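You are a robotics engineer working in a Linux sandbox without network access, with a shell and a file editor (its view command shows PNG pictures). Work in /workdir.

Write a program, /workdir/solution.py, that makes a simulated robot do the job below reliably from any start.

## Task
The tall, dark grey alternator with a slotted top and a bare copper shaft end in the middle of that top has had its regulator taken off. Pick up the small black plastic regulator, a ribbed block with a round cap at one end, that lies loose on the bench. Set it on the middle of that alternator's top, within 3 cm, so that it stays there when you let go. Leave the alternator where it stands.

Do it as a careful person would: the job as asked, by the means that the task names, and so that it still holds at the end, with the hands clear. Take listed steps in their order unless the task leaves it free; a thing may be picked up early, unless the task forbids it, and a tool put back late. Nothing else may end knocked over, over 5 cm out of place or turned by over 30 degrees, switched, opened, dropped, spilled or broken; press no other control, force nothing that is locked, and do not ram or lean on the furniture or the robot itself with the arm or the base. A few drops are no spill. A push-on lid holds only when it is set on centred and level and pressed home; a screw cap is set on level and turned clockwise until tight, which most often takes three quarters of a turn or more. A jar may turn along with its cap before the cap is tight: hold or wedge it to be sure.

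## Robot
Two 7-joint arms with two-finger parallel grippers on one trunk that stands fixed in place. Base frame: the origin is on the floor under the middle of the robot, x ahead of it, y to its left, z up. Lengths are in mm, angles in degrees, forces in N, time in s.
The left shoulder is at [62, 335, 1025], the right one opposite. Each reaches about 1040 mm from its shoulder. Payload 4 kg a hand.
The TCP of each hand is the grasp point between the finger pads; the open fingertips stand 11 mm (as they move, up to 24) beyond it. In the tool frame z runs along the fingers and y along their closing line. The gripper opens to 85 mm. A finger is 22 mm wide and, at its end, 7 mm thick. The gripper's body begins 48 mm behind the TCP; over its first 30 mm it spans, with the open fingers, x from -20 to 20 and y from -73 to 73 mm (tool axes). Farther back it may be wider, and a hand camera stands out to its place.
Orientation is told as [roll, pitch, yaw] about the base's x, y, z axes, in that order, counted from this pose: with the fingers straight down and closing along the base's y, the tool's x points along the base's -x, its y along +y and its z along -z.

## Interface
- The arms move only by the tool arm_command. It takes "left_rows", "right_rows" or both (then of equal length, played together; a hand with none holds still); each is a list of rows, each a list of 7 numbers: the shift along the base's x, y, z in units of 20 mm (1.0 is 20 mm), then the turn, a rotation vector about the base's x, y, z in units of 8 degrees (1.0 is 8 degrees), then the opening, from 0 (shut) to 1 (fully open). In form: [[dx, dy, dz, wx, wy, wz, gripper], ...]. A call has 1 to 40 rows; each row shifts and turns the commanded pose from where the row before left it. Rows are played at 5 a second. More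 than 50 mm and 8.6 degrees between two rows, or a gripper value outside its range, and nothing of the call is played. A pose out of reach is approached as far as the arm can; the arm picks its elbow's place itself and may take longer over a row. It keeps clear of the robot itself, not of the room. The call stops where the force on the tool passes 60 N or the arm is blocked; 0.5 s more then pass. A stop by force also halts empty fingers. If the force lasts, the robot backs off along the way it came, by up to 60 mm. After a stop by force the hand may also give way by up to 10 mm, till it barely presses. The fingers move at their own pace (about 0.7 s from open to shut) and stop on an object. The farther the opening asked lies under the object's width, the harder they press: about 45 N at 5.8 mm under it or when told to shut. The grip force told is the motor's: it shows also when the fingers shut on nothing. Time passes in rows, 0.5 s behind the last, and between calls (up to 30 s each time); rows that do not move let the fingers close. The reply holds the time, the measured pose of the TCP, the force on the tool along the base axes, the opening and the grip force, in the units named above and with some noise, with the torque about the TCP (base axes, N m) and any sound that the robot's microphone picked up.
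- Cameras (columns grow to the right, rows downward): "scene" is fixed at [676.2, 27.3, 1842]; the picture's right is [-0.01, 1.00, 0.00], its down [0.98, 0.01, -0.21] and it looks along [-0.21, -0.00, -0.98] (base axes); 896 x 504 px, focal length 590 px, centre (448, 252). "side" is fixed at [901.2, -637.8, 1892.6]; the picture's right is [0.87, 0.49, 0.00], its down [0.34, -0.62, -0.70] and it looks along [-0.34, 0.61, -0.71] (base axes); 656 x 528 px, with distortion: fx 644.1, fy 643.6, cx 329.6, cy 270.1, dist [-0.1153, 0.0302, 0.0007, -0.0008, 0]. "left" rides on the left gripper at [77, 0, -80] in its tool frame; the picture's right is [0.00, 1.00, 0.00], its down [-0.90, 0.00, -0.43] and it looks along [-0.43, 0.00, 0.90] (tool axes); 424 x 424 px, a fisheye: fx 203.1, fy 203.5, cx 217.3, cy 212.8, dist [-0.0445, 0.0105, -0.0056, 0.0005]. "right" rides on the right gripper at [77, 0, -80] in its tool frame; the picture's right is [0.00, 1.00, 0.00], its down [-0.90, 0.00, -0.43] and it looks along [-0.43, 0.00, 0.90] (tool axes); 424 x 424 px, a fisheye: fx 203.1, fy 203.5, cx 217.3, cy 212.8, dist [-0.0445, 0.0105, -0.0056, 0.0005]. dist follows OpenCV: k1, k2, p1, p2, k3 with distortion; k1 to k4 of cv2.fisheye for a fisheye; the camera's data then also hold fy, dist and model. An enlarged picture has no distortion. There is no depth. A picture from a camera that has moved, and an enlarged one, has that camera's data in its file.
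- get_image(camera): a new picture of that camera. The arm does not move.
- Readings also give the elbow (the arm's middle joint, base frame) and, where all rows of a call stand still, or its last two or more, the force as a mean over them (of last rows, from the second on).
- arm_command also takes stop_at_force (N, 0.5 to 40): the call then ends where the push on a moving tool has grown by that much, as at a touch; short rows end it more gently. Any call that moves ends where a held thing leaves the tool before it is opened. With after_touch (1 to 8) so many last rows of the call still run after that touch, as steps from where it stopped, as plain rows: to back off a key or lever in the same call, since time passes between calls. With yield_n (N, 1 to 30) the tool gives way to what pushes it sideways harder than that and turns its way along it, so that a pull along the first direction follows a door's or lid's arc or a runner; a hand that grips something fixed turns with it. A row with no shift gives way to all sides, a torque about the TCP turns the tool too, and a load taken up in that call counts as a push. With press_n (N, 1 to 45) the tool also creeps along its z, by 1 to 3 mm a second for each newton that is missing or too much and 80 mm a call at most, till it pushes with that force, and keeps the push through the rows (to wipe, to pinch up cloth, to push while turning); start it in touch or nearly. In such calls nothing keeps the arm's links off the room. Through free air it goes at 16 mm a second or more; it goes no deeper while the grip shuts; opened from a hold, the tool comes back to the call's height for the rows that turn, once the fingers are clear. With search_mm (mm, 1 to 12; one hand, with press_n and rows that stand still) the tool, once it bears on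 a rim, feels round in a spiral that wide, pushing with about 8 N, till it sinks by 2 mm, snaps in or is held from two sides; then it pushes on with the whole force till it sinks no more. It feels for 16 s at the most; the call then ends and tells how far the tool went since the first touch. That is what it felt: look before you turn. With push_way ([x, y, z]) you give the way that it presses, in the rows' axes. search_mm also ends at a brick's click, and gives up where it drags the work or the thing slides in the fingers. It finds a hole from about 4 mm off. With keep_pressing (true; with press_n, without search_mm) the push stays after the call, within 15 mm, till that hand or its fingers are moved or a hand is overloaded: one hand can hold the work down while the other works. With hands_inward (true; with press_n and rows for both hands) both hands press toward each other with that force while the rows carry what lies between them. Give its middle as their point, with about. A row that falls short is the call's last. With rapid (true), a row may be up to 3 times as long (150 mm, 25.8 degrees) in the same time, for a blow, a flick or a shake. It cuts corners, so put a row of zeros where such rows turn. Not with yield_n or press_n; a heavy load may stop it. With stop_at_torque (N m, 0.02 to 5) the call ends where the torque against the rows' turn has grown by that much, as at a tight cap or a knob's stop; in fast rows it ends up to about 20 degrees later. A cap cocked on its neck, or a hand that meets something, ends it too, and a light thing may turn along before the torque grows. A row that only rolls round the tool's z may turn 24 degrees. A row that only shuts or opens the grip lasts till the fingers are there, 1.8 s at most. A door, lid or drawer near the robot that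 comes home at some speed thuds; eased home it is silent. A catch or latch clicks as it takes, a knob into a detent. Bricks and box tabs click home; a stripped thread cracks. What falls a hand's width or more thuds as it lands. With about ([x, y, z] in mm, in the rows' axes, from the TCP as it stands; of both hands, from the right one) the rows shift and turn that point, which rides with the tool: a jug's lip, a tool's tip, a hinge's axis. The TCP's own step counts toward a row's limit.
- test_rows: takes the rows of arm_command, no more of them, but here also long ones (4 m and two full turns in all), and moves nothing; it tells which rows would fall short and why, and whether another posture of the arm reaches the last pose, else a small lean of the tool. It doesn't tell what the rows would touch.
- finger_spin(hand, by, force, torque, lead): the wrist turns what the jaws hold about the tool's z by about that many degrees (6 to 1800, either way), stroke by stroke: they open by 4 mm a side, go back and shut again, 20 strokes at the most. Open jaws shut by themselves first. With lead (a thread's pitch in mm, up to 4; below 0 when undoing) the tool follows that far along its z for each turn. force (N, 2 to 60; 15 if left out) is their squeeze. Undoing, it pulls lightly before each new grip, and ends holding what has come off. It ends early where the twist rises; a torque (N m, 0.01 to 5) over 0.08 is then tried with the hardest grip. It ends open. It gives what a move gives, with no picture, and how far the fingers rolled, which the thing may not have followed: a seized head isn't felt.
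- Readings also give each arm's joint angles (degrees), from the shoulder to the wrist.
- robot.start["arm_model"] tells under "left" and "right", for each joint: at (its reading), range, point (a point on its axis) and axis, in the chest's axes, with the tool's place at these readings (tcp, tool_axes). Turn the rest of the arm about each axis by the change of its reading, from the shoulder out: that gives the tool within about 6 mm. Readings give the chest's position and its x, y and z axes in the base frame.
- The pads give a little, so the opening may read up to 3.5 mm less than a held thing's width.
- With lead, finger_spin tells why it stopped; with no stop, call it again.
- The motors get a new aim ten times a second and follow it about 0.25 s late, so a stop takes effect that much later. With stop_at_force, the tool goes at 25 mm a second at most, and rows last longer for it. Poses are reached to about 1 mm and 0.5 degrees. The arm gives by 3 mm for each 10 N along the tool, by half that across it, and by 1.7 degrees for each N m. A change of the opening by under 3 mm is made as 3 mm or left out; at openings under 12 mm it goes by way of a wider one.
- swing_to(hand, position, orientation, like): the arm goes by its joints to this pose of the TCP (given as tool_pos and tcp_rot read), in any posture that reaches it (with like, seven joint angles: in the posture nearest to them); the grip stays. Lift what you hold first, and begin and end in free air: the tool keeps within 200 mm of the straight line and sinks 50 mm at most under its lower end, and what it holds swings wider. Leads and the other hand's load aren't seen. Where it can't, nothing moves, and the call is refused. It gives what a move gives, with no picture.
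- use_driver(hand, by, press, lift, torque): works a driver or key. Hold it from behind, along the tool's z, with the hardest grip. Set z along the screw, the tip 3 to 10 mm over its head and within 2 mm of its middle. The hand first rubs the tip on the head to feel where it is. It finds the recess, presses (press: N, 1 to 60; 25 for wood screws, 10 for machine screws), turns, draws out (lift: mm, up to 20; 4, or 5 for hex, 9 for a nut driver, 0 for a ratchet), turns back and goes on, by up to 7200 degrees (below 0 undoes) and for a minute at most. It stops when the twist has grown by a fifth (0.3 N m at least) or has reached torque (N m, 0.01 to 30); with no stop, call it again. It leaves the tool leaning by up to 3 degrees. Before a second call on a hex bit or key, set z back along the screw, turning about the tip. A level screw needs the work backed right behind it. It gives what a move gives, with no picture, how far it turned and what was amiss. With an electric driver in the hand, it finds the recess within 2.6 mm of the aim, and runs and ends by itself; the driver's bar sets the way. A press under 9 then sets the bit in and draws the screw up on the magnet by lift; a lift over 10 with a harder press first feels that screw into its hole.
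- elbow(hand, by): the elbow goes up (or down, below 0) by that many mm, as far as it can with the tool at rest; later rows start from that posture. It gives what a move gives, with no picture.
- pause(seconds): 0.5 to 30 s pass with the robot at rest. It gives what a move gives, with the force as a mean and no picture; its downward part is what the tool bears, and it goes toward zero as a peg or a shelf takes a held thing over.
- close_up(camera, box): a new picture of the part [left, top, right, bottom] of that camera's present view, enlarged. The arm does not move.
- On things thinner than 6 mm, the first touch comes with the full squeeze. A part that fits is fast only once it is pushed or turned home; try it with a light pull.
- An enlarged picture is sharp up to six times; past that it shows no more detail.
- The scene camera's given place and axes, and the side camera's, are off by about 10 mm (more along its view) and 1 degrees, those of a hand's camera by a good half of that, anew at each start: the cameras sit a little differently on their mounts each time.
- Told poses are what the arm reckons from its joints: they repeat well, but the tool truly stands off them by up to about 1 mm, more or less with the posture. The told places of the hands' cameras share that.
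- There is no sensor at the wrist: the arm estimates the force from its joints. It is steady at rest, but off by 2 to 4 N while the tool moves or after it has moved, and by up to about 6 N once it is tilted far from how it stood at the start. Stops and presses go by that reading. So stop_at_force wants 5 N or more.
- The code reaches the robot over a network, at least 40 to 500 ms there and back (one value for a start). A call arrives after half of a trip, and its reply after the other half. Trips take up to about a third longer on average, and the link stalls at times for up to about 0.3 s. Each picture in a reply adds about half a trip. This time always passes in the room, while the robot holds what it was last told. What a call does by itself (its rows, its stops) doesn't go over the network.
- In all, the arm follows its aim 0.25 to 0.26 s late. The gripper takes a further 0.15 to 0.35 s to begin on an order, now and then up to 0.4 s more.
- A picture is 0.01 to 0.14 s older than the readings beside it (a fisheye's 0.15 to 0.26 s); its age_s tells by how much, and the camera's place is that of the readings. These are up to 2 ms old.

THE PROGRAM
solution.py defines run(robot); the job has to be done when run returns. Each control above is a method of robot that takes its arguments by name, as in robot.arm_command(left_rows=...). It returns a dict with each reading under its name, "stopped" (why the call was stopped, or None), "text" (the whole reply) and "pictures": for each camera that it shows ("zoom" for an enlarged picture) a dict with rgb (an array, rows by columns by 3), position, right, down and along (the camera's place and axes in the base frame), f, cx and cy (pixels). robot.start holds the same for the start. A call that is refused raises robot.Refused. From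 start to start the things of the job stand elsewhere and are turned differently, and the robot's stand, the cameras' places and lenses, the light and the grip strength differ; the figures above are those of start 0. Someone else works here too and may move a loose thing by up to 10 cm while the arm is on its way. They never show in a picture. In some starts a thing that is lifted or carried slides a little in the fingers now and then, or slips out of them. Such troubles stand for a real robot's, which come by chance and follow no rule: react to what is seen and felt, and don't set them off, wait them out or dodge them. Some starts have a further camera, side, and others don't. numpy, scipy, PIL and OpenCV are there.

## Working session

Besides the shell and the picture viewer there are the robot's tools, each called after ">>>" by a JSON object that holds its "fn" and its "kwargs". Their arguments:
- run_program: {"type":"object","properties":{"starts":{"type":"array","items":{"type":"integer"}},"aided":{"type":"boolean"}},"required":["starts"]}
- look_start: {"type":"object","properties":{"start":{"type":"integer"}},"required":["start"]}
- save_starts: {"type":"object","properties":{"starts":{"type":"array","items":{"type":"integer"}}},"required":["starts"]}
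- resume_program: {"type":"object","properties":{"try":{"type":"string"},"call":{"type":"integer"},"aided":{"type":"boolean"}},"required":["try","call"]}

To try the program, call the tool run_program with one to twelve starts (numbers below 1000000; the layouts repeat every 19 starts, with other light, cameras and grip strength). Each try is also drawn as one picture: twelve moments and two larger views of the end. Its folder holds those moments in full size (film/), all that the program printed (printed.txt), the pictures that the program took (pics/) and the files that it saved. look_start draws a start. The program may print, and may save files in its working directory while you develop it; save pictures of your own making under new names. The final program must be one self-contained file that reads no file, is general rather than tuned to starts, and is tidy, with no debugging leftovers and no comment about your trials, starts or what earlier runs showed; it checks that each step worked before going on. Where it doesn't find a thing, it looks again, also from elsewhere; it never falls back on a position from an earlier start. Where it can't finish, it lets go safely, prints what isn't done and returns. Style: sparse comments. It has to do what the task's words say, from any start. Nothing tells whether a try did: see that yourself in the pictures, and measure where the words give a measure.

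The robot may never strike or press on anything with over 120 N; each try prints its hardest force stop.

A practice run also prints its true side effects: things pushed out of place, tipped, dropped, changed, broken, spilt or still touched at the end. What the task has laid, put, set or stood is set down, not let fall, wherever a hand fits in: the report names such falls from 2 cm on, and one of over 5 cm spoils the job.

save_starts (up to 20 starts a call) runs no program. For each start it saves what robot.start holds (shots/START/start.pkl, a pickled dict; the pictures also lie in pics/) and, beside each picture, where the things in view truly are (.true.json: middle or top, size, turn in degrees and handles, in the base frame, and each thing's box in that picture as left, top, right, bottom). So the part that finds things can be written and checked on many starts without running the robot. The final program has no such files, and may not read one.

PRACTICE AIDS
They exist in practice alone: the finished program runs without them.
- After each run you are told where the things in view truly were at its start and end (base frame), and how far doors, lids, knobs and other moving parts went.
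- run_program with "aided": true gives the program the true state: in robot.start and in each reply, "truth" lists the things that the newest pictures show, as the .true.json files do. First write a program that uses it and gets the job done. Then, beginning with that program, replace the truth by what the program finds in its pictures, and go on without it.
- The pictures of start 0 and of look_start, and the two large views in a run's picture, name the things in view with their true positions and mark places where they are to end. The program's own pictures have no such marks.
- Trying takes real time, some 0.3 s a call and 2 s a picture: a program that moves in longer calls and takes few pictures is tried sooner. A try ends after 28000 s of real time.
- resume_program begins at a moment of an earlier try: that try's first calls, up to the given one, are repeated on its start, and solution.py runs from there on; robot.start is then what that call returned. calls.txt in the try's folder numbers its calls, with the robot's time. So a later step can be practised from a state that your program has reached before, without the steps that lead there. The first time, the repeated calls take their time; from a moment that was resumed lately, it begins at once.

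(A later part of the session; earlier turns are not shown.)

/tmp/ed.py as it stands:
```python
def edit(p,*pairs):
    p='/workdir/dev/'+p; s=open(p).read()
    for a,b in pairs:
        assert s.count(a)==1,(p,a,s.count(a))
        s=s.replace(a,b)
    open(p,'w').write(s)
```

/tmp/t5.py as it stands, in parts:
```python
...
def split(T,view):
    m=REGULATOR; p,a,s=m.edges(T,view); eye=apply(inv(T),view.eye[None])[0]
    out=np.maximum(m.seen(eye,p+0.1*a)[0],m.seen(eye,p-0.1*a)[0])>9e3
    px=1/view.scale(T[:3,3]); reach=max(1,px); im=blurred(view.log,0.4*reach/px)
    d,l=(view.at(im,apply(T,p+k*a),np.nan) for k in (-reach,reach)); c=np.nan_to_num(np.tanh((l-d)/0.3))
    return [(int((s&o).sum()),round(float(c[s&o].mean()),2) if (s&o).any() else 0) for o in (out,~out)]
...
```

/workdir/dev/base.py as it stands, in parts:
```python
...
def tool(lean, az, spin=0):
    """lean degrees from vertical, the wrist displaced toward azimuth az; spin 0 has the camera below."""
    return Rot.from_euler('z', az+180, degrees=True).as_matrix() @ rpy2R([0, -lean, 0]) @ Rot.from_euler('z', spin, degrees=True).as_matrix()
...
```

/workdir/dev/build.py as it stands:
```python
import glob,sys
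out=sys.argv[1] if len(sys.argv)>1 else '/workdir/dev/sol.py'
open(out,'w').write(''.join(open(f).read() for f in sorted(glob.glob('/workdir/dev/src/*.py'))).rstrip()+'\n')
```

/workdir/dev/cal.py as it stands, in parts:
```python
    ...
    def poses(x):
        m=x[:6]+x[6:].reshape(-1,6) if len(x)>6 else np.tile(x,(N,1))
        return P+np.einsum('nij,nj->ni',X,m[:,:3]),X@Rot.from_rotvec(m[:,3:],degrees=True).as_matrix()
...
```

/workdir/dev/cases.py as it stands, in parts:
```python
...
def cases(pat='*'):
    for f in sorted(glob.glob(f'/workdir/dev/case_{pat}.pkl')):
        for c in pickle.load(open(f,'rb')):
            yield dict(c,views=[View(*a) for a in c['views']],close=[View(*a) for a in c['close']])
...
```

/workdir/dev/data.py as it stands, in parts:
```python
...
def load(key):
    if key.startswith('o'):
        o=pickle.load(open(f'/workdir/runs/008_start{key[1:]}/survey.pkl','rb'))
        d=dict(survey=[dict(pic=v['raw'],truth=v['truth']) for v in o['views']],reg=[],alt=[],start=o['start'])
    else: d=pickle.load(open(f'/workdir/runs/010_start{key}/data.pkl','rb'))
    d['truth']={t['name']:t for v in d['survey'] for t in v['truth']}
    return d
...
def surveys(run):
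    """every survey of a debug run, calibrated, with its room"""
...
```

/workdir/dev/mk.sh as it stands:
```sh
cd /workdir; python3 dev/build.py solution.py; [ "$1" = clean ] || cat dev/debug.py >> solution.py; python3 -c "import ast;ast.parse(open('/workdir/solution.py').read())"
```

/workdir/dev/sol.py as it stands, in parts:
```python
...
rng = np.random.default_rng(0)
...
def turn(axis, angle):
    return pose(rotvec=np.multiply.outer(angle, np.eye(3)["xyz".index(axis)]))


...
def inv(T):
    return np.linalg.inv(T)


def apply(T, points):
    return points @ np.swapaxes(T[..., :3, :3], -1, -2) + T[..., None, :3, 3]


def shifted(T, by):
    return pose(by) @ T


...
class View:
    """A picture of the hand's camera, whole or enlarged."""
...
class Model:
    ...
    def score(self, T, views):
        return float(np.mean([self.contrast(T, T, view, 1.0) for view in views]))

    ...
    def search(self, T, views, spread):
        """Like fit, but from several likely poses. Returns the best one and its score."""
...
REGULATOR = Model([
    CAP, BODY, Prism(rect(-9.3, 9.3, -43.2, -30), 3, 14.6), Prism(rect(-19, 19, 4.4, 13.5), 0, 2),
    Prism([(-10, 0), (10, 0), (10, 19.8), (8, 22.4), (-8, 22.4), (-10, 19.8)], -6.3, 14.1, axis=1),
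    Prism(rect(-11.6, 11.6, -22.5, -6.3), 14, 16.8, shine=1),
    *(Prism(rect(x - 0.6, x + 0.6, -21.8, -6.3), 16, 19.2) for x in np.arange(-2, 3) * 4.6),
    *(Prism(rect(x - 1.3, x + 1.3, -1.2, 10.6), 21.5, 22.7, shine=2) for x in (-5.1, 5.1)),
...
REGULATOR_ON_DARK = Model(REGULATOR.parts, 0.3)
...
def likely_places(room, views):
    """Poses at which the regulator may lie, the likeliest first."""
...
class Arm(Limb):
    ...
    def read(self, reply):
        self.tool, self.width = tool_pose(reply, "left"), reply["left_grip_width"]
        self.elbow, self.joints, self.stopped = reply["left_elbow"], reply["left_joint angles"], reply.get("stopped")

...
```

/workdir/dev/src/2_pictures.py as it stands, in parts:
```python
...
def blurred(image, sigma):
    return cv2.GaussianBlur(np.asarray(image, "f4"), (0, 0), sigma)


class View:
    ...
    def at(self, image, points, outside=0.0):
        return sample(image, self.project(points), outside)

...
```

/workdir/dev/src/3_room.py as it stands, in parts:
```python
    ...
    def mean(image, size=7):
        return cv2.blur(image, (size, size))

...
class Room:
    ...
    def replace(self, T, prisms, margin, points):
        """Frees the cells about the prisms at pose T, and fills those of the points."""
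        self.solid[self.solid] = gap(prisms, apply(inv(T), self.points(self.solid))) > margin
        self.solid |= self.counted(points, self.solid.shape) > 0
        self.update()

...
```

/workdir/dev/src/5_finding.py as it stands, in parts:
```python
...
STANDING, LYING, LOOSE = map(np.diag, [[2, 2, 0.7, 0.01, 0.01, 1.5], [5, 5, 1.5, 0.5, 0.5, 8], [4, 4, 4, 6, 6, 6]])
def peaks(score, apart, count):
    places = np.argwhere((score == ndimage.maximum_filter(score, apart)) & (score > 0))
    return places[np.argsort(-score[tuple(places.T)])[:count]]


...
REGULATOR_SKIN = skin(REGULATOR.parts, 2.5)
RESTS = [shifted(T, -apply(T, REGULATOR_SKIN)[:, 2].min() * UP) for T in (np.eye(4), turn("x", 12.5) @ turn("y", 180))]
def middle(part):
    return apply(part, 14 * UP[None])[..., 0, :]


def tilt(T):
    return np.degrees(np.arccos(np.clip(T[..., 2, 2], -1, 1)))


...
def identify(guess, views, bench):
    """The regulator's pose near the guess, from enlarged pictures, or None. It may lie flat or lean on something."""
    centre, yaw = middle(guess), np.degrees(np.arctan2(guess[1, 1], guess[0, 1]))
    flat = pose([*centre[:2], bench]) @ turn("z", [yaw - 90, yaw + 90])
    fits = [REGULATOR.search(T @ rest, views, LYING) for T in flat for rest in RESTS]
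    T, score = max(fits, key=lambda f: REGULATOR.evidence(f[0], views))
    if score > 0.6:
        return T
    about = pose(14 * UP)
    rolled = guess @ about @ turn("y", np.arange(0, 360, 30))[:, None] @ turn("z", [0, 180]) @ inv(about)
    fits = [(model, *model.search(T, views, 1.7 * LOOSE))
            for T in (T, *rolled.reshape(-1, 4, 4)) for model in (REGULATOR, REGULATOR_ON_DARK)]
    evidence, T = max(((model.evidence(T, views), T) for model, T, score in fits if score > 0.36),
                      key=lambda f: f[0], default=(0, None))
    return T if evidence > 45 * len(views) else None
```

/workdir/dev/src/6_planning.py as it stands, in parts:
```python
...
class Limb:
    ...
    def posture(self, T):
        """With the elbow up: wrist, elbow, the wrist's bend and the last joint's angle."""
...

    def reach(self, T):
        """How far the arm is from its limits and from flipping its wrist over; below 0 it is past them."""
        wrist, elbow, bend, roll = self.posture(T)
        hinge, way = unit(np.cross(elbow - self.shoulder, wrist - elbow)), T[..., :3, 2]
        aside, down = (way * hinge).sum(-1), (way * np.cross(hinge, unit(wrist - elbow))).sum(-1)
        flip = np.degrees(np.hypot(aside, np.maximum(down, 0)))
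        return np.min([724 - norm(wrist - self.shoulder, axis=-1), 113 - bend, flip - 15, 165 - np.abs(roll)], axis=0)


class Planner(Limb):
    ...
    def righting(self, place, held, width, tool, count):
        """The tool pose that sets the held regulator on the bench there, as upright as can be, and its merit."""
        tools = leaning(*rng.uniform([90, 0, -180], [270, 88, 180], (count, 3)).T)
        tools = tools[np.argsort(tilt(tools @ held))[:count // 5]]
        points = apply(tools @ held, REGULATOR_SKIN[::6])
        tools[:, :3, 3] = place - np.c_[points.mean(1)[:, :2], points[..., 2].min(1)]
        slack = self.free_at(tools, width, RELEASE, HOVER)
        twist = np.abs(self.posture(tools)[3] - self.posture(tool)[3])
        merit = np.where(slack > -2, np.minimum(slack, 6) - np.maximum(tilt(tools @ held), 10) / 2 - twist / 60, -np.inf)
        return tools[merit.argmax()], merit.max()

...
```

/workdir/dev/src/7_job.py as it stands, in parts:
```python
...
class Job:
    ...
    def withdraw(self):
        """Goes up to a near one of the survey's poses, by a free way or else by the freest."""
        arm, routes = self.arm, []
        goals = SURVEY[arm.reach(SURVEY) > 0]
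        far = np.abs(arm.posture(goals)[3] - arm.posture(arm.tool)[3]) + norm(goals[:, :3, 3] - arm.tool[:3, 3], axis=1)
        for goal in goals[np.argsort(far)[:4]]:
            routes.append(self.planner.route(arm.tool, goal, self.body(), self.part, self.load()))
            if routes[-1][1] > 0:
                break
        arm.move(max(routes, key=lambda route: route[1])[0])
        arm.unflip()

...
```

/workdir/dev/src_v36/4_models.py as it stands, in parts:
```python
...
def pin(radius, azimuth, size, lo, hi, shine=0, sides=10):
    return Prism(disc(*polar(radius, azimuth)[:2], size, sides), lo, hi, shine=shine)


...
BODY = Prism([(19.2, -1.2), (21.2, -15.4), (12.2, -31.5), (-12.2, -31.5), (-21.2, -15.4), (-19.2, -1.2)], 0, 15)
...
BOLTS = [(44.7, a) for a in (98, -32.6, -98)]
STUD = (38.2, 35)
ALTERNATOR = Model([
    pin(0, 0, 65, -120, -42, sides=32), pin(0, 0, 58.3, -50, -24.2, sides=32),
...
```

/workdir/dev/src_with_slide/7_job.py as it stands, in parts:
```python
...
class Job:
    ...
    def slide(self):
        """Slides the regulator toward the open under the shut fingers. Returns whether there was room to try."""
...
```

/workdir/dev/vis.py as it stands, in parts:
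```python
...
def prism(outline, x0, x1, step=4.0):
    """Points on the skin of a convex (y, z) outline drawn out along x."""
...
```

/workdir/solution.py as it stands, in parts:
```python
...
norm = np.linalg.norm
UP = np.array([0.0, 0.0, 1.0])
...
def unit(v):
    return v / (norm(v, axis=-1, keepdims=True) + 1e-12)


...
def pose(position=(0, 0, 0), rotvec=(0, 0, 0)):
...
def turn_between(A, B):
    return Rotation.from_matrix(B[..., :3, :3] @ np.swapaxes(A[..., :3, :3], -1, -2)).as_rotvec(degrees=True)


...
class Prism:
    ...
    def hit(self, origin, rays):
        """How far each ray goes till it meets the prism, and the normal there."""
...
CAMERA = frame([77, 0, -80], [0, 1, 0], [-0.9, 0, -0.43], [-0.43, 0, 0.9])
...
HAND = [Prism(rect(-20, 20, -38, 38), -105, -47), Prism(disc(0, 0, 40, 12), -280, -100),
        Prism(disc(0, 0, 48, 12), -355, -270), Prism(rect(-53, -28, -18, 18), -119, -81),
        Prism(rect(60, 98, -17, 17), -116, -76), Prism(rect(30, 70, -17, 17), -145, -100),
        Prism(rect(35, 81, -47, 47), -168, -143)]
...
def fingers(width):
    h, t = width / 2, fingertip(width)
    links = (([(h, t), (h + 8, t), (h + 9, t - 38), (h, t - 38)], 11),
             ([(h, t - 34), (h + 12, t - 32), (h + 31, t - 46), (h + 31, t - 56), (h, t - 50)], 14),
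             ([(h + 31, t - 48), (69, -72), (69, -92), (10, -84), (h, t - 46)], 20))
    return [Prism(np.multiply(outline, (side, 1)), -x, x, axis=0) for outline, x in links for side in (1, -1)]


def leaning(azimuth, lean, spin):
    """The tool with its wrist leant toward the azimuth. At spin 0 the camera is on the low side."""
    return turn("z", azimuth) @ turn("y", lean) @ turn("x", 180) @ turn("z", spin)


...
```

```bash
cd /workdir/dev; PYTHONPATH=/tmp python3 - <<'E'
from ed import edit
edit('src/5_finding.py',
('''    rolled = guess @ about @ turn("y", np.arange(0, 360, 30))[:, None] @ turn("z", [0, 180]) @ inv(about)
    fits = [(model, *model.search(T, views, 1.7 * LOOSE))
            for T in (T, *rolled.reshape(-1, 4, 4)) for model in (REGULATOR, REGULATOR_ON_DARK)]
''','''    rolled = (guess @ about @ turn("y", np.arange(0, 360, 30))[:, None] @ turn("z", [0, 180]) @ inv(about)).reshape(-1, 4, 4)
    rolled[:, 2, 3] += np.maximum(bench - apply(rolled, REGULATOR_SKIN)[..., 2].min(1), 0)
    fits = [(model, *model.search(T, views, 1.7 * LOOSE)) for T in (T, *rolled) for model in (REGULATOR, REGULATOR_ON_DARK)]
'''))
E
cat > /tmp/t44.py <<'E'
import sys; sys.path.insert(0,'/workdir/dev')
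from data import *
import re
for run,ns in (('037_start84',(51,104)),('036_start84',(50,109)),('033_start84',(114,193,239))):
    d=pickle.load(open(f'/workdir/runs/{run}/data.pkl','rb')); calls=d['calls']; log=open(f'/workdir/runs/{run}/log.txt').read()
    for n in ns:
        off=[l for l in d['looks'] if l[0]>n][0][5] if run!='037_start84' else d['looks'][0][5]
        zs=[View(r['pictures']['zoom'],85,None,off) for name,_,r in calls[:n] if name=='close_up'][-2:]
        t=[t for t in calls[n-1][2]['truth'] if t['name']=='spare regulator'][0]
        for k in range(3):
            g=shifted(turn('z',t['yaw']+rng.normal(0,8)+180*k)@RESTS[1],[t['centre'][0]+rng.normal(0,3),t['centre'][1]+4+rng.normal(0,3),881.8])
            t0=time.time(); T=identify(g,zs,881.8)
            print(run,n,t['centre'],t['tilt'],None if T is None else (middle(T),round(tilt(T)),round(REGULATOR.score(T,zs),2)),round(time.time()-t0),flush=True)
E
cd ..; python3 /tmp/t44.py
```

```text
037_start84 51 [599.0, 99.0, 905.0] 90 None 43
037_start84 51 [599.0, 99.0, 905.0] 90 None 47
037_start84 51 [599.0, 99.0, 905.0] 90 None 47
037_start84 104 [599.0, 99.0, 905.0] 90 None 43
037_start84 104 [599.0, 99.0, 905.0] 90 None 42
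037_start84 104 [599.0, 99.0, 905.0] 90 None 47
036_start84 50 [599.0, 99.0, 905.0] 90 None 40
036_start84 50 [599.0, 99.0, 905.0] 90 None 43
036_start84 50 [599.0, 99.0, 905.0] 90 None 39
036_start84 109 [599.0, 100.0, 905.0] 90 None 41
036_start84 109 [599.0, 100.0, 905.0] 90 None 44
036_start84 109 [599.0, 100.0, 905.0] 90 None 44
033_start84 114 [579.0, 100.0, 890.0] 167 (array([580.22, 101.09, 891.33]), 167, 0.64) 4
033_start84 114 [579.0, 100.0, 890.0] 167 (array([580.24, 100.62, 891.36]), 167, 0.65) 4
033_start84 114 [579.0, 100.0, 890.0] 167 (array([580.21, 100.71, 891.74]), 167, 0.62) 44
Still running in the background as job /tmp/bash_jobs.1000/590b5c9beefa (pid 9236).
```

```bash
cd /workdir; kill -- -$(cat /tmp/bash_jobs.1000/590b5c9beefa/pid); cat > /tmp/t45.py <<'E'
import sys; sys.path.insert(0,'/workdir/dev')
from cases import *
get,n=surveys('036_start84'); s=get(1); room=s['room']
c=list(cases('036_start84'))[1]
print(c['part'])
for g in likely_places(room,s['views']): print(g)
E
python3 /tmp/t45.py
```

```text
[[ -0.16  -0.43   0.89 587.05]
 [  0.32   0.83   0.46  93.51]
 [ -0.94   0.35   0.   906.08]
 [  0.     0.     0.     1.  ]]
[[  0.97   0.23   0.07 598.42]
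 [  0.24  -0.95  -0.2  107.65]
 [  0.02   0.21  -0.98 904.51]
 [  0.     0.     0.     1.  ]]
```

```bash
cd /workdir; sed -i "s/t\['yaw'\]+rng.normal(0,8)+180\*k/t['yaw']+77+rng.normal(0,4)+180*k/; s/for k in range(3)/for k in range(2)/; s/,('033_start84',(114,193,239))//" /tmp/t44.py; timeout 560 python3 /tmp/t44.py
```

```text
037_start84 51 [599.0, 99.0, 905.0] 90 (array([599.7 ,  97.15, 913.1 ]), 84, 0.52) 38
037_start84 51 [599.0, 99.0, 905.0] 90 (array([599.33,  99.04, 905.38]), 90, 0.57) 38
037_start84 104 [599.0, 99.0, 905.0] 90 (array([599.99,  98.42, 909.3 ]), 91, 0.7) 38
037_start84 104 [599.0, 99.0, 905.0] 90 (array([599.44,  99.15, 907.71]), 90, 0.76) 37
036_start84 50 [599.0, 99.0, 905.0] 90 (array([599.1 ,  98.91, 905.64]), 90, 0.66) 39
036_start84 50 [599.0, 99.0, 905.0] 90 (array([599.07,  98.99, 905.39]), 90, 0.66) 38
036_start84 109 [599.0, 100.0, 905.0] 90 (array([599.56,  99.85, 906.38]), 90, 0.77) 38
036_start84 109 [599.0, 100.0, 905.0] 90 (array([599.7 , 100.09, 907.54]), 90, 0.76) 38
```

```bash
cd /workdir; sh dev/mk.sh
```

```text
(no output)
```

>>> {"fn": "run_program", "kwargs": {"starts": [85,86,87,88,89,90], "aided": true}}

```text
start 85: the program ran to its end; ended at 215 s after 77 calls; force stops 0; side effects: none; picture: runs/038_start85/film.png
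truly, at the start (base frame, mm): spare regulator middle [713.0, 80.0, 894.0], turned -85.0 degrees; dirty alternator middle [675.0, -58.0, 956.0], turned -78.0 degrees; red test probe middle [584.0, 51.0, 885.0], turned -22.0 degrees; red test lead middle [551.0, 85.0, 831.0]; cross bit middle [613.0, 310.0, 890.0], turned -103.0 degrees; cross bit middle [613.0, 324.0, 890.0], turned -105.0 degrees; red tool tin middle [621.0, 313.0, 892.0], turned -19.0 degrees; black test probe middle [619.0, -11.0, 885.0], turned -26.0 degrees; hand impact driver middle [659.0, -314.0, 895.0], turned -75.0 degrees; flat bit middle [652.0, 296.0, 890.0], turned -113.0 degrees
truly, at the end (base frame, mm): spare regulator middle [679.0, -57.0, 1037.0], turned -81.0 degrees; dirty alternator middle [675.0, -58.0, 956.0], turned -78.0 degrees; cordless impact wrench middle [819.0, 43.0, 1013.0], turned 105.0 degrees; wrench socket middle [787.0, 163.0, 1070.0], turned to 0.0 degrees (shut 0.0, open 360.0); black test probe middle [619.0, -11.0, 885.0], turned -26.0 degrees; red test probe middle [584.0, 51.0, 885.0], turned -22.0 degrees; vented cover middle [789.0, -105.0, 891.0], turned -82.0 degrees; wrench battery middle [824.0, 27.0, 901.0], turned 105.0 degrees; small nut middle [804.0, -40.0, 882.0], turned -90.0 degrees; multimeter dial middle [703.0, 212.0, 915.0], turned to 0.0 degrees (shut -100.0, open 100.0); red test lead middle [551.0, 85.0, 831.0]; digital multimeter middle [712.0, 213.0, 901.0], turned -86.0 degrees; claw rotor middle [951.0, -43.0, 944.0], turned -120.0 degrees; black test lead middle [551.0, 54.0, 806.0]; plain cover middle [893.0, -166.0, 898.0], turned -89.0 degrees; hand impact driver middle [659.0, -314.0, 895.0], turned -75.0 degrees
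truly, parts that move: wrench socket turns from 0 (shut) to 360 (open) degrees: 0 at the start, 0 to 0 on the way, 0 at the end; multimeter dial turns from -100 (shut) to 100 (open) degrees: 0 at the start, 0 to 0 on the way, 0 at the end; red spray button slides from 0 (shut) to 2 (open) mm: -0 at the start, -0 to -0 on the way, -0 at the end; wrench trigger slides from 0 (shut) to 7 (open) mm: -0 at the start, -0 to -0 on the way, -0 at the end; red tin lid turns from 0 (shut) to 180 (open) degrees: 180 at the start, 180 to 180 on the way, 180 at the end; battery release button slides from 0 (shut) to 2 (open) mm: -0 at the start, -0 to -0 on the way, -0 at the end
Done: the regulator rests on the alternator, 4 mm from the middle.

start 86: the program ran to its end; ended at 241 s after 78 calls; force stops 0; side effects: none; picture: runs/038_start86/film.png
truly, at the start (base frame, mm): spare regulator middle [752.0, 111.0, 894.0], turned -16.0 degrees; dirty alternator middle [725.0, -58.0, 956.0], turned -78.0 degrees; red test probe middle [634.0, 51.0, 885.0], turned -22.0 degrees; red test lead middle [601.0, 85.0, 831.0]
truly, at the end (base frame, mm): spare regulator middle [727.0, -57.0, 1037.0], turned 57.0 degrees; dirty alternator middle [725.0, -58.0, 956.0], turned -78.0 degrees; cordless impact wrench middle [869.0, 43.0, 1013.0], turned 105.0 degrees; wrench socket middle [837.0, 163.0, 1070.0], turned to 0.0 degrees (shut 0.0, open 360.0); black test probe middle [669.0, -11.0, 885.0], turned -26.0 degrees; red test probe middle [634.0, 51.0, 885.0], turned -22.0 degrees; vented cover middle [839.0, -105.0, 891.0], turned -82.0 degrees; battery release button middle [861.0, 74.0, 914.0], slid to -0.0 (shut 0.0, open 2.0); small nut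 middle [854.0, -40.0, 882.0], turned -90.0 degrees; red test lead middle [601.0, 85.0, 831.0]; wrench battery middle [874.0, 27.0, 901.0], turned 105.0 degrees; multimeter dial middle [753.0, 212.0, 915.0], turned to 0.0 degrees (shut -100.0, open 100.0); black test lead middle [601.0, 54.0, 806.0]; digital multimeter middle [762.0, 213.0, 901.0], turned -86.0 degrees; hand impact driver middle [709.0, -314.0, 895.0], turned -75.0 degrees
truly, parts that move: wrench trigger slides from 0 (shut) to 7 (open) mm: -0 at the start, -0 to -0 on the way, -0 at the end; wrench socket turns from 0 (shut) to 360 (open) degrees: 0 at the start, 0 to 0 on the way, 0 at the end; battery release button slides from 0 (shut) to 2 (open) mm: -0 at the start, -0 to -0 on the way, -0 at the end; multimeter dial turns from -100 (shut) to 100 (open) degrees: 0 at the start, 0 to 0 on the way, 0 at the end; red spray button slides from 0 (shut) to 2 (open) mm: -0 at the start, -0 to -0 on the way, -0 at the end; red tin lid turns from 0 (shut) to 180 (open) degrees: 180 at the start, 180 to 180 on the way, 180 at the end
Done: the regulator rests on the alternator, 3 mm from the middle.

start 87: the program ran to its end; ended at 236 s after 84 calls; force stops 0; side effects: none; picture: runs/038_start87/film.png
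truly, at the start (base frame, mm): spare regulator middle [738.0, 155.0, 894.0], turned 0.0 degrees; dirty alternator middle [725.0, -8.0, 956.0], turned -78.0 degrees
truly, at the end (base frame, mm): spare regulator middle [727.0, -7.0, 1037.0], turned 56.0 degrees; dirty alternator middle [725.0, -8.0, 956.0], turned -78.0 degrees; wrench socket middle [837.0, 213.0, 1070.0], turned to 0.0 degrees (shut 0.0, open 360.0); cordless impact wrench middle [870.0, 93.0, 1013.0], turned 105.0 degrees; black test probe middle [669.0, 39.0, 885.0], turned -26.0 degrees; red test probe middle [634.0, 101.0, 885.0], turned -22.0 degrees; battery release button middle [861.0, 124.0, 914.0], slid to -0.0 (shut 0.0, open 2.0); multimeter dial middle [753.0, 262.0, 915.0], turned to 0.0 degrees (shut -100.0, open 100.0); wrench battery middle [874.0, 76.0, 901.0], turned 105.0 degrees; vented cover middle [839.0, -55.0, 891.0], turned -82.0 degrees; digital multimeter middle [762.0, 263.0, 901.0], turned -86.0 degrees; small nut middle [854.0, 10.0, 882.0], turned -90.0 degrees; yellow hold button middle [778.0, 284.0, 912.0], slid to -0.0 (shut 0.0, open 2.0); red test lead middle [602.0, 135.0, 831.0]; black test lead middle [602.0, 104.0, 806.0]; red spray button middle [827.0, 434.0, 1079.0], slid to -0.0 (shut 0.0, open 2.0)
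truly, parts that move: wrench trigger slides from 0 (shut) to 7 (open) mm: -0 at the start, -0 to -0 on the way, -0 at the end; wrench socket turns from 0 (shut) to 360 (open) degrees: 0 at the start, 0 to 0 on the way, 0 at the end; battery release button slides from 0 (shut) to 2 (open) mm: -0 at the start, -0 to -0 on the way, -0 at the end; multimeter dial turns from -100 (shut) to 100 (open) degrees: 0 at the start, 0 to 0 on the way, 0 at the end; yellow hold button slides from 0 (shut) to 2 (open) mm: -0 at the start, -0 to -0 on the way, -0 at the end; red spray button slides from 0 (shut) to 2 (open) mm: -0 at the start, -0 to -0 on the way, -0 at the end; red tin lid turns from 0 (shut) to 180 (open) degrees: 180 at the start, 180 to 180 on the way, 180 at the end
Done: the regulator rests on the alternator, 3 mm from the middle.

start 88: the program ran to its end; ended at 239 s after 78 calls; force stops 0; side effects: none; picture: runs/038_start88/film.png
truly, at the start (base frame, mm): spare regulator middle [691.0, 60.0, 894.0], turned 10.0 degrees; dirty alternator middle [675.0, -108.0, 956.0], turned -78.0 degrees; red test probe middle [584.0, 1.0, 885.0], turned -22.0 degrees; black test probe middle [619.0, -61.0, 885.0], turned -26.0 degrees; cross bit middle [613.0, 260.0, 890.0], turned -103.0 degrees; red test lead middle [551.0, 35.0, 831.0]; cross bit middle [613.0, 274.0, 890.0], turned -105.0 degrees; red tool tin middle [621.0, 262.0, 892.0], turned -19.0 degrees; flat bit middle [652.0, 246.0, 890.0], turned -114.0 degrees; flat bit middle [651.0, 257.0, 890.0], turned -117.0 degrees; multimeter dial middle [703.0, 162.0, 915.0], turned to 0.0 degrees (shut -100.0, open 100.0); black test lead middle [551.0, 4.0, 806.0]; red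 tin lid middle [641.0, 319.0, 892.0], turned to 180.0 degrees (shut 0.0, open 180.0)
truly, at the end (base frame, mm): spare regulator middle [678.0, -106.0, 1037.0], turned 54.0 degrees; dirty alternator middle [675.0, -108.0, 956.0], turned -78.0 degrees; wrench socket middle [787.0, 113.0, 1070.0], turned to 0.0 degrees (shut 0.0, open 360.0); cordless impact wrench middle [819.0, -7.0, 1013.0], turned 105.0 degrees; black test probe middle [619.0, -61.0, 885.0], turned -26.0 degrees; red test probe middle [584.0, 1.0, 885.0], turned -22.0 degrees; battery release button middle [811.0, 24.0, 914.0], slid to -0.0 (shut 0.0, open 2.0); multimeter dial middle [703.0, 162.0, 915.0], turned to 0.0 degrees (shut -100.0, open 100.0); wrench battery middle [824.0, -24.0, 901.0], turned 105.0 degrees; vented cover middle [789.0, -155.0, 891.0], turned -82.0 degrees; digital multimeter middle [712.0, 163.0, 901.0], turned -86.0 degrees; red test lead middle [551.0, 35.0, 831.0]; red spray button middle [777.0, 334.0, 1079.0], slid to -0.0 (shut 0.0, open 2.0); black test lead middle [551.0, 4.0, 806.0]; claw rotor middle [951.0, -93.0, 944.0], turned -120.0 degrees; flat bit middle [652.0, 246.0, 890.0], turned -114.0 degrees
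truly, parts that move: multimeter dial turns from -100 (shut) to 100 (open) degrees: 0 at the start, 0 to 0 on the way, 0 at the end; red tin lid turns from 0 (shut) to 180 (open) degrees: 180 at the start, 180 to 180 on the way, 180 at the end; wrench socket turns from 0 (shut) to 360 (open) degrees: 0 at the start, 0 to 0 on the way, 0 at the end; wrench trigger slides from 0 (shut) to 7 (open) mm: -0 at the start, -0 to -0 on the way, -0 at the end; battery release button slides from 0 (shut) to 2 (open) mm: -0 at the start, -0 to -0 on the way, -0 at the end; red spray button slides from 0 (shut) to 2 (open) mm: -0 at the start, -0 to -0 on the way, -0 at the end
Done: the regulator rests on the alternator, 3 mm from the middle.

start 89: the program ran to its end; ended at 225 s after 78 calls; force stops 0; side effects: none; picture: runs/038_start89/film.png
truly, at the start (base frame, mm): spare regulator middle [758.0, 86.0, 894.0], turned 179.0 degrees; dirty alternator middle [725.0, -58.0, 956.0], turned -78.0 degrees; red test probe middle [634.0, 51.0, 885.0], turned -22.0 degrees; red test lead middle [601.0, 85.0, 831.0]
truly, at the end (base frame, mm): spare regulator middle [731.0, -59.0, 1037.0], turned -149.0 degrees; dirty alternator middle [725.0, -58.0, 956.0], turned -78.0 degrees; cordless impact wrench middle [869.0, 43.0, 1013.0], turned 105.0 degrees; wrench socket middle [837.0, 163.0, 1070.0], turned to 0.0 degrees (shut 0.0, open 360.0); black test probe middle [669.0, -11.0, 885.0], turned -26.0 degrees; red test probe middle [634.0, 51.0, 885.0], turned -22.0 degrees; vented cover middle [839.0, -105.0, 891.0], turned -82.0 degrees; battery release button middle [861.0, 74.0, 914.0], slid to -0.0 (shut 0.0, open 2.0); small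 nut middle [854.0, -40.0, 882.0], turned -90.0 degrees; red test lead middle [601.0, 85.0, 831.0]; wrench battery middle [874.0, 26.0, 901.0], turned 105.0 degrees; multimeter dial middle [753.0, 212.0, 915.0], turned to 0.0 degrees (shut -100.0, open 100.0); black test lead middle [601.0, 54.0, 806.0]; digital multimeter middle [762.0, 213.0, 901.0], turned -86.0 degrees; yellow hold button middle [778.0, 234.0, 912.0], slid to -0.0 (shut 0.0, open 2.0); hand impact driver middle [709.0, -314.0, 895.0], turned -75.0 degrees
truly, parts that move: wrench trigger slides from 0 (shut) to 7 (open) mm: -0 at the start, -0 to -0 on the way, -0 at the end; wrench socket turns from 0 (shut) to 360 (open) degrees: 0 at the start, 0 to 0 on the way, 0 at the end; battery release button slides from 0 (shut) to 2 (open) mm: -0 at the start, -0 to -0 on the way, -0 at the end; multimeter dial turns from -100 (shut) to 100 (open) degrees: 0 at the start, 0 to 0 on the way, 0 at the end; yellow hold button slides from 0 (shut) to 2 (open) mm: -0 at the start, -0 to -0 on the way, -0 at the end; red spray button slides from 0 (shut) to 2 (open) mm: -0 at the start, -0 to -0 on the way, -0 at the end; red tin lid turns from 0 (shut) to 180 (open) degrees: 180 at the start, 180 to 180 on the way, 180 at the end
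Done: the regulator rests on the alternator, 4 mm from the middle.

start 90: the program ran to its end; ended at 241 s after 80 calls; force stops 0; side effects: none; picture: runs/038_start90/film.png
truly, at the start (base frame, mm): spare regulator middle [879.0, 138.0, 894.0], turned 180.0 degrees; dirty alternator middle [725.0, -108.0, 956.0], turned -78.0 degrees; red test probe middle [634.0, 1.0, 885.0], turned -22.0 degrees; black test probe middle [669.0, -61.0, 885.0], turned -26.0 degrees; red test lead middle [601.0, 35.0, 831.0]; cross bit middle [663.0, 260.0, 890.0], turned -103.0 degrees
truly, at the end (base frame, mm): spare regulator middle [730.0, -109.0, 1037.0], turned -139.0 degrees; dirty alternator middle [725.0, -108.0, 956.0], turned -78.0 degrees; wrench socket middle [837.0, 113.0, 1070.0], turned to 0.0 degrees (shut 0.0, open 360.0); cordless impact wrench middle [869.0, -7.0, 1013.0], turned 105.0 degrees; red test probe middle [634.0, 1.0, 885.0], turned -22.0 degrees; black test probe middle [669.0, -61.0, 885.0], turned -26.0 degrees; multimeter dial middle [753.0, 162.0, 915.0], turned to 0.0 degrees (shut -100.0, open 100.0); red test lead middle [601.0, 35.0, 831.0]; digital multimeter middle [762.0, 163.0, 901.0], turned -86.0 degrees; wrench battery middle [874.0, -24.0, 901.0], turned 105.0 degrees; vented cover middle [839.0, -155.0, 891.0], turned -82.0 degrees; small nut middle [854.0, -90.0, 882.0], turned -90.0 degrees; black test lead middle [601.0, 4.0, 806.0]; flat bit middle [702.0, 246.0, 890.0], turned -114.0 degrees; red spray button middle [827.0, 334.0, 1079.0], slid to -0.0 (shut 0.0, open 2.0); cross bit middle [663.0, 260.0, 890.0], turned -103.0 degrees
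truly, parts that move: wrench socket turns from 0 (shut) to 360 (open) degrees: 0 at the start, 0 to 0 on the way, 0 at the end; multimeter dial turns from -100 (shut) to 100 (open) degrees: 0 at the start, 0 to 0 on the way, 0 at the end; red spray button slides from 0 (shut) to 2 (open) mm: -0 at the start, -0 to -0 on the way, -0 at the end; wrench trigger slides from 0 (shut) to 7 (open) mm: -0 at the start, -0 to -0 on the way, -0 at the end; red tin lid turns from 0 (shut) to 180 (open) degrees: 180 at the start, 180 to 180 on the way, 180 at the end; battery release button slides from 0 (shut) to 2 (open) mm: -0 at the start, -0 to -0 on the way, -0 at the end
Done: the regulator rests on the alternator, 4 mm from the middle.
```

```bash
cd /workdir; for r in runs/02[5689]_* runs/03[0-38]_*; do echo "$(basename $r): $(sed 's/Not yet: the //; s/regulator/reg/; s/Done: the reg rests on the alternator,/DONE/; s/ from the middle//' $r/printed.txt | tr '\n' ' ' | cut -c1-330)"; done; sh dev/mk.sh clean; awk 'length>125{print FILENAME": "FNR": "length}' solution.py; python3 -m pyflakes solution.py 2>&1 | head; wc solution.py
```

```text
025_start57: DONE 2 mm. 
026_start58: DONE 5 mm. 
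026_start59: hand was stopped on its way. DONE 3 mm. 
026_start60: DONE 4 mm. 
026_start61: reg is no longer where it was. reg was not found. reg was not found. reg was not found. hand was stopped on its way. DONE 3 mm. 
026_start62: 
026_start63: DONE 3 mm. 
026_start64: DONE 1 mm. 
026_start66: 
026_start67: reg slipped from the fingers. DONE 3 mm. 
026_start68: DONE 2 mm. 
026_start69: 
028_start61: DONE 3 mm. 
028_start65: reg had to be set down for a new grasp. DONE 3 mm. 
029_start62: DONE 5 mm. 
029_start66: DONE 5 mm. 
029_start69: DONE 2 mm. 
029_start70: reg is no longer where it was. DONE 8 mm. 
029_start71: DONE 5 mm. 
029_start72: reg is no longer where it was. hand was stopped on its way. hand was stopped on its way. hand was stopped on its way. hand was stopped on its way. hand was stopped on its way. Not done: the reg is not known to rest on the middle of the alternator. 
031_start72: hand was stopped on its way. DONE 3 mm. 
032_start73: hand was stopped on its way. reg had to be set down for a new grasp. DONE 4 mm. 
032_start74: DONE 5 mm. 
032_start75: DONE 2 mm. 
032_start76: hand was stopped on its way. DONE 2 mm. 
032_start77: DONE 4 mm. 
032_start78: DONE 4 mm. 
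033_start79: reg is no longer where it was. DONE 4 mm. 
033_start80: reg is no longer where it was. DONE 2 mm. 
033_start81: DONE 5 mm. 
033_start82: DONE 1 mm. 
033_start83: DONE 1 mm. 
033_start84: hand was stopped on its way. reg had to be set down for a new grasp. Not yet: there is no room to grasp the reg. reg had to be set down for a new grasp. reg slipped from the fingers. DONE 2 mm. 
038_start85: DONE 4 mm. 
038_start86: DONE 3 mm. 
038_start87: DONE 3 mm. 
038_start88: DONE 3 mm. 
038_start89: DONE 4 mm. 
038_start90: DONE 4 mm. 
solution.py: 614: 126
python3.13: No module named pyflakes
 1406  8810 69883 solution.py
```

```bash
cd /workdir; python3 - <<'E'
import ast,re,collections
src=open('solution.py').read(); tree=ast.parse(src)
words=collections.Counter(re.findall(r'[A-Za-z_]\w*',src))
for n in ast.walk(tree):
    if isinstance(n,(ast.FunctionDef,ast.ClassDef)) and words[n.name]<2: print('unused def',n.name)
    if isinstance(n,ast.FunctionDef):
        stores={x.id for x in ast.walk(n) if isinstance(x,ast.Name) and isinstance(x.ctx,ast.Store)}|{a.arg for a in n.args.args}
        loads={x.id for x in ast.walk(n) if isinstance(x,ast.Name) and isinstance(x.ctx,ast.Load)}
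        u=stores-loads-{'_','self'}
        if u: print('unused local',n.name,u)
for n in tree.body:
    if isinstance(n,ast.Assign):
        for x in ast.walk(n.targets[0]):
            if isinstance(x,ast.Name) and words[x.id]<2: print('unused const',x.id)
    if isinstance(n,(ast.Import,ast.ImportFrom)):
        for a in n.names:
            if words[(a.asname or a.name)]<2: print('unused import',a.name)
attrs=collections.Counter(re.findall(r'\.(\w+)',src))
for a in set(re.findall(r'self\.(\w+)',src)):
    if attrs[a]<2 and ('def '+a) not in src: print('attr once',a)
print(sum(len(l)>120 for l in src.split('\n')))
E
awk 'length>120{print FNR": "$0}' solution.py; grep -n '#' solution.py
```

```text
unused def run
21
257:     points, marks = cv2.SIFT_create(3000, contrastThreshold=0.015, enable_precise_upscale=True).detectAndCompute(image, mask)
354:     z = heights[k] + (heights[1] - heights[0]) * np.clip((hi - lo) / np.maximum(4 * mid - 2 * hi - 2 * lo, 1e-4), -0.5, 0.5)
408:     flat = np.array([np.minimum(cv2.distanceTransform((~layer).astype("u1"), cv2.DIST_L2, 0), most) ** 2 for layer in cells])
614:     *(pin(30.5, a, 5.8, -15.4, -14.4, 2) for a in (-129.5, 129.5)), *(pin(30.5, a, 2.9, -15, -14.2) for a in (-129.5, 129.5)),
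701:     T, score = max(found, key=lambda f: f[1] - norm(turn_between(was, f[0])) / 60 - norm(middle(f[0]) - middle(was)) / 150)
711:     patterns = [v.at(blurred(v.log, 0.4 * k) - blurred(v.log, 2 * k), apply(v.tool, points)) for v, k in zip(views, scales)]
743:     return [shifted(poses[scores[:, i, j].argmax()], [xs[i], ys[j], room.bench]) for i, j in peaks(scores.max(0), 15, count)]
797:     rolled = (guess @ about @ turn("y", np.arange(0, 360, 30))[:, None] @ turn("z", [0, 180]) @ inv(about)).reshape(-1, 4, 4)
799:     fits = [(model, *model.search(T, views, 1.7 * LOOSE)) for T in (T, *rolled) for model in (REGULATOR, REGULATOR_ON_DARK)]
812: MARKS = np.array([(x, y, z) for x, y, z in [(5, 0, 23), (5, 10, 23), (8, -8, 19), (8, -21, 19), (24, 9, 2), (7, -42, 15)]
845:     free = np.min([prism.hit(eye, ways)[0] for prism in fingers(width) + HAND[:1]], axis=0) > norm(rays, axis=-1).ravel()
860:     tools = part @ pose(sides.mean(1) + height / 2 * UP) @ turn("z", angle - 90) @ turn("x", 180 + slant) @ turn("y", pitch)
869:     tools = shifted(tools, level * (shift - (lowest * level).sum(1))[:, None] + upward * lift[:, None]) @ turn("z", spin)
881:     merit = (np.minimum(cover, 12) + np.minimum(depth, 20) - np.abs(slant)) / 2 - np.abs(angle) / 15 + 8 * (prism is BODY)
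897:         elbow = self.shoulder + way * out + unit(UP - way * way[..., 2:]) * np.sqrt(np.maximum(upper ** 2 - out ** 2, 0))
929:             stops = np.vstack([np.zeros(4), np.clip(stops, [-300, -300, -300, 0], [300, 300, 300, 100]), [0, 0, 0, 100]])
931:             steps = np.vstack([np.linspace(a, b, int(max(norm(b[:3] - a[:3]) / 12, abs(b[3] - a[3]) * angle / 400)) + 2)[1:]
976:         swing = np.maximum(np.abs(self.posture(tools)[3] - self.posture(tool)[3]), norm(turn_between(tool, tools), axis=1))
1014:         merit = np.where(slack > -2, np.minimum(slack, 6) - np.maximum(tilt(tools @ held), 10) / 2 - twist / 60, -np.inf)
1032:             merit += np.interp(slack, [-50, -2, 0, 2, 10], [-270, -30, 0, 6, 14]) + np.minimum(self.reach(tools), 10) / 4
1158: SURVEY = np.array([shifted(leaning(azimuth, lean, spin) @ pose(-CAMERA[:3, 3]), place) for *place, azimuth, lean, spin in [
26:# Geometry: a pose is a 4 x 4 matrix, or a stack of them.
139:# The hand, in the tool's frame.
168:# Pictures
318:# The room
437:        # Whatever lies under a seen surface is solid, unless the views look through it.
495:# The two parts, and how their edges are fitted to pictures
590:# The regulator's origin is under its middle; y points to the cap.
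604:# The alternator's origin is on its shaft end; x points to the middle of the rectifier plate.
618:# Finding the parts
804:# Planning
806:# What the fingers can hold, its axes, its width along x, and the limits of their turn, slant, pitch, shift and rise.
1028:            # Once the regulator is level, the hand must lean enough to reach the top, and not lie too flat.
1059:# The arm
1155:# The job
1157:# The camera's place and the tool's azimuth, lean and spin.
```

```bash
cd /workdir/dev; cp -r src src_v38; PYTHONPATH=/tmp python3 - <<'E'
from ed import edit
edit('src/2_pictures.py',
('''    points, marks = cv2.SIFT_create(3000, contrastThreshold=0.015, enable_precise_upscale=True).detectAndCompute(image, mask)
''','''    sift = cv2.SIFT_create(3000, contrastThreshold=0.015, enable_precise_upscale=True)
    points, marks = sift.detectAndCompute(image, mask)
'''))
edit('src/3_room.py',
('''    z = heights[k] + (heights[1] - heights[0]) * np.clip((hi - lo) / np.maximum(4 * mid - 2 * hi - 2 * lo, 1e-4), -0.5, 0.5)
''','''    share = np.clip((hi - lo) / np.maximum(4 * mid - 2 * hi - 2 * lo, 1e-4), -0.5, 0.5)
    z = heights[k] + share * (heights[1] - heights[0])
'''),
('''    flat = np.array([np.minimum(cv2.distanceTransform((~layer).astype("u1"), cv2.DIST_L2, 0), most) ** 2 for layer in cells])
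''','''    flat = np.array([np.minimum(cv2.distanceTransform((~layer).astype("u1"), cv2.DIST_L2, 0), most) ** 2
                     for layer in cells])
'''))
edit('src/4_models.py',
('''    *(pin(30.5, a, 5.8, -15.4, -14.4, 2) for a in (-129.5, 129.5)), *(pin(30.5, a, 2.9, -15, -14.2) for a in (-129.5, 129.5)),
''','''    *(pin(*place, 5.8, -15.4, -14.4, 2) for place in SEATS), *(pin(*place, 2.9, -15, -14.2) for place in SEATS),
'''.replace('SEATS','RINGS')),
('''STUD = (38.2, 35)
''','''RINGS = [(30.5, a) for a in (-129.5, 129.5)]
STUD = (38.2, 35)
'''))
edit('src/5_finding.py',
('''    T, score = max(found, key=lambda f: f[1] - norm(turn_between(was, f[0])) / 60 - norm(middle(f[0]) - middle(was)) / 150)
''','''    merits = [score - norm(turn_between(was, T)) / 60 - norm(middle(T) - middle(was)) / 150 for T, score in found]
    T, score = found[np.argmax(merits)]
'''),
('''    patterns = [v.at(blurred(v.log, 0.4 * k) - blurred(v.log, 2 * k), apply(v.tool, points)) for v, k in zip(views, scales)]
''','''    patterns = [v.at(blurred(v.log, 0.4 * k) - blurred(v.log, 2 * k), apply(v.tool, points))
                for v, k in zip(views, scales)]
'''),
('''    return [shifted(poses[scores[:, i, j].argmax()], [xs[i], ys[j], room.bench]) for i, j in peaks(scores.max(0), 15, count)]
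''','''    return [shifted(poses[scores[:, i, j].argmax()], [xs[i], ys[j], room.bench])
            for i, j in peaks(scores.max(0), 15, count)]
'''),
('''    about = pose(14 * UP)
    rolled = (guess @ about @ turn("y", np.arange(0, 360, 30))[:, None] @ turn("z", [0, 180]) @ inv(about)).reshape(-1, 4, 4)
''','''    rolls = (turn("y", np.arange(0, 360, 30))[:, None] @ turn("z", [0, 180])).reshape(-1, 4, 4)
    rolled = guess @ pose(14 * UP) @ rolls @ pose(-14 * UP)
'''),
('''    fits = [(model, *model.search(T, views, 1.7 * LOOSE)) for T in (T, *rolled) for model in (REGULATOR, REGULATOR_ON_DARK)]
''','''    fits = [(model, *model.search(T, views, 1.7 * LOOSE))
            for T in (T, *rolled) for model in (REGULATOR, REGULATOR_ON_DARK)]
'''))
edit('src/6_planning.py',
('''MARKS = np.array([(x, y, z) for x, y, z in [(5, 0, 23), (5, 10, 23), (8, -8, 19), (8, -21, 19), (24, 9, 2), (7, -42, 15)]
                  for x in (x, -x)], float)
''','''MARKS = np.array([(side * x, y, z)
                  for x, y, z in [(5, 0, 23), (5, 10, 23), (8, -8, 19), (8, -21, 19), (24, 9, 2), (7, -42, 15)]
                  for side in (1, -1)], float)
'''),
('''    free = np.min([prism.hit(eye, ways)[0] for prism in fingers(width) + HAND[:1]], axis=0) > norm(rays, axis=-1).ravel()
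    free &= ways @ CAMERA[:3, 2] > 0.72
''','''    to_hand = np.min([prism.hit(eye, ways)[0] for prism in fingers(width) + HAND[:1]], axis=0)
    free = (to_hand > norm(rays, axis=-1).ravel()) & (ways @ CAMERA[:3, 2] > 0.72)
'''),
('''    tools = part @ pose(sides.mean(1) + height / 2 * UP) @ turn("z", angle - 90) @ turn("x", 180 + slant) @ turn("y", pitch)
''','''    turns = turn("z", angle - 90) @ turn("x", 180 + slant) @ turn("y", pitch)
    tools = part @ pose(sides.mean(1) + height / 2 * UP) @ turns
'''),
('''    tools = shifted(tools, level * (shift - (lowest * level).sum(1))[:, None] + upward * lift[:, None]) @ turn("z", spin)
''','''    slide = shift - (lowest * level).sum(1)
    tools = shifted(tools, level * slide[:, None] + upward * lift[:, None]) @ turn("z", spin)
'''),
('''    merit = (np.minimum(cover, 12) + np.minimum(depth, 20) - np.abs(slant)) / 2 - np.abs(angle) / 15 + 8 * (prism is BODY)
    return tools, np.where(good, merit, -np.inf)
''','''    merit = (np.minimum(cover, 12) + np.minimum(depth, 20) - np.abs(slant)) / 2 - np.abs(angle) / 15
    return tools, np.where(good, merit + 8 * (prism is BODY), -np.inf)
'''),
('''        elbow = self.shoulder + way * out + unit(UP - way * way[..., 2:]) * np.sqrt(np.maximum(upper ** 2 - out ** 2, 0))
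''','''        rise = np.sqrt(np.maximum(upper ** 2 - out ** 2, 0))
        elbow = self.shoulder + way * out + unit(UP - way * way[..., 2:]) * rise
'''),
('''            stops = np.vstack([np.zeros(4), np.clip(stops, [-300, -300, -300, 0], [300, 300, 300, 100]), [0, 0, 0, 100]])
''','''            stops = np.clip(stops, [-300, -300, -300, 0], [300, 300, 300, 100])
            stops = np.vstack([np.zeros(4), stops, [0, 0, 0, 100]])
'''),
('''            steps = np.vstack([np.linspace(a, b, int(max(norm(b[:3] - a[:3]) / 12, abs(b[3] - a[3]) * angle / 400)) + 2)[1:]
                               for a, b in zip(stops, stops[1:])])
''','''            counts = [int(max(norm(d[:3]) / 12, abs(d[3]) * angle / 400)) + 2 for d in np.diff(stops, axis=0)]
            steps = np.vstack([np.linspace(a, b, n)[1:] for a, b, n in zip(stops, stops[1:], counts)])
'''),
('''        swing = np.maximum(np.abs(self.posture(tools)[3] - self.posture(tool)[3]), norm(turn_between(tool, tools), axis=1))
''','''        swing = np.maximum(self.twist(tool, tools), norm(turn_between(tool, tools), axis=1))
'''),
('''        twist = np.abs(self.posture(tools)[3] - self.posture(tool)[3])
        merit = np.where(slack > -2, np.minimum(slack, 6) - np.maximum(tilt(tools @ held), 10) / 2 - twist / 60, -np.inf)
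''','''        merit = np.minimum(slack, 6) - np.maximum(tilt(tools @ held), 10) / 2 - self.twist(tool, tools) / 60
        merit[slack <= -2] = -np.inf
'''),
('''    def reach(self, T):
''','''    def twist(self, A, B):
        return np.abs(self.posture(B)[3] - self.posture(A)[3])

    def reach(self, T):
'''),
('''            merit += np.interp(slack, [-50, -2, 0, 2, 10], [-270, -30, 0, 6, 14]) + np.minimum(self.reach(tools), 10) / 4
            merit += 10 * sight - np.minimum(unfit, 15) - too_flat / 2
''','''            merit += np.interp(slack, [-50, -2, 0, 2, 10], [-270, -30, 0, 6, 14])
            merit += np.minimum(self.reach(tools), 10) / 4 + 10 * sight - np.minimum(unfit, 15) - too_flat / 2
'''))
edit('src/7_job.py',
('''SURVEY = np.array([shifted(leaning(azimuth, lean, spin) @ pose(-CAMERA[:3, 3]), place) for *place, azimuth, lean, spin in [
''','''SURVEY = np.array([shifted(leaning(*stop[3:]) @ pose(-CAMERA[:3, 3]), stop[:3]) for stop in [
'''),
('''        far = np.abs(arm.posture(goals)[3] - arm.posture(arm.tool)[3]) + norm(goals[:, :3, 3] - arm.tool[:3, 3], axis=1)
''','''        far = arm.twist(arm.tool, goals) + norm(goals[:, :3, 3] - arm.tool[:3, 3], axis=1)
'''))
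E
cd ..; sh dev/mk.sh clean; awk 'length>120{print FNR": "$0}' solution.py; python3 /tmp/t43.py | head -7; tail -32 solution.py
```

```text
19 [605.39  79.37 913.89] lean 1 az 60 flip [14.45]
19 [605.19  79.32 915.36] lean 2 az 114 flip [16.07]
19 [605.11  79.25 914.55] lean 2 az 121 low [17.36]
19 [604.96  79.61 914.58] lean 5 az 114 low [18.5]
28 [590.96 116.03 939.65] lean 3 az 130 flip [-2.08]
28 [591.48 116.33 939.07] lean 3 az 99 flip [-2.43]

        """Notes whether the regulator has left the fingers."""
        if self.held is not None:
            self.arm.wait(5)
            if self.arm.width < 8:
                self.held, self.last_known = None, self.arm.tool[:3, 3]


def run(robot):
    right = tool_pose(robot.start, "right")
    robot.arm_command(right_rows=rows(np.array([right, *legs([right, PARKED], 35, 6)]), OPEN))
    job = Job(robot)
    for shift in SURVEY_SHIFTS:
        try:
            job.survey(shift)
            if job.held is None and job.off_middle() > 22:
                job.pick()
            if job.held is not None:
                job.place()
            job.check()
            print(f"Done: the regulator rests on the alternator, {job.off_middle():.0f} mm from the middle.")
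            return
        except Exception as trouble:
            print(f"Not yet: {trouble}.")
            job.feel()
    try:
        if job.held is not None:
            job.put_down()
        if job.planner:
            job.withdraw()
    except Exception as trouble:
        print(f"The hand is not clear: {trouble}.")
    print("Not done: the regulator is not known to rest on the middle of the alternator.")
```

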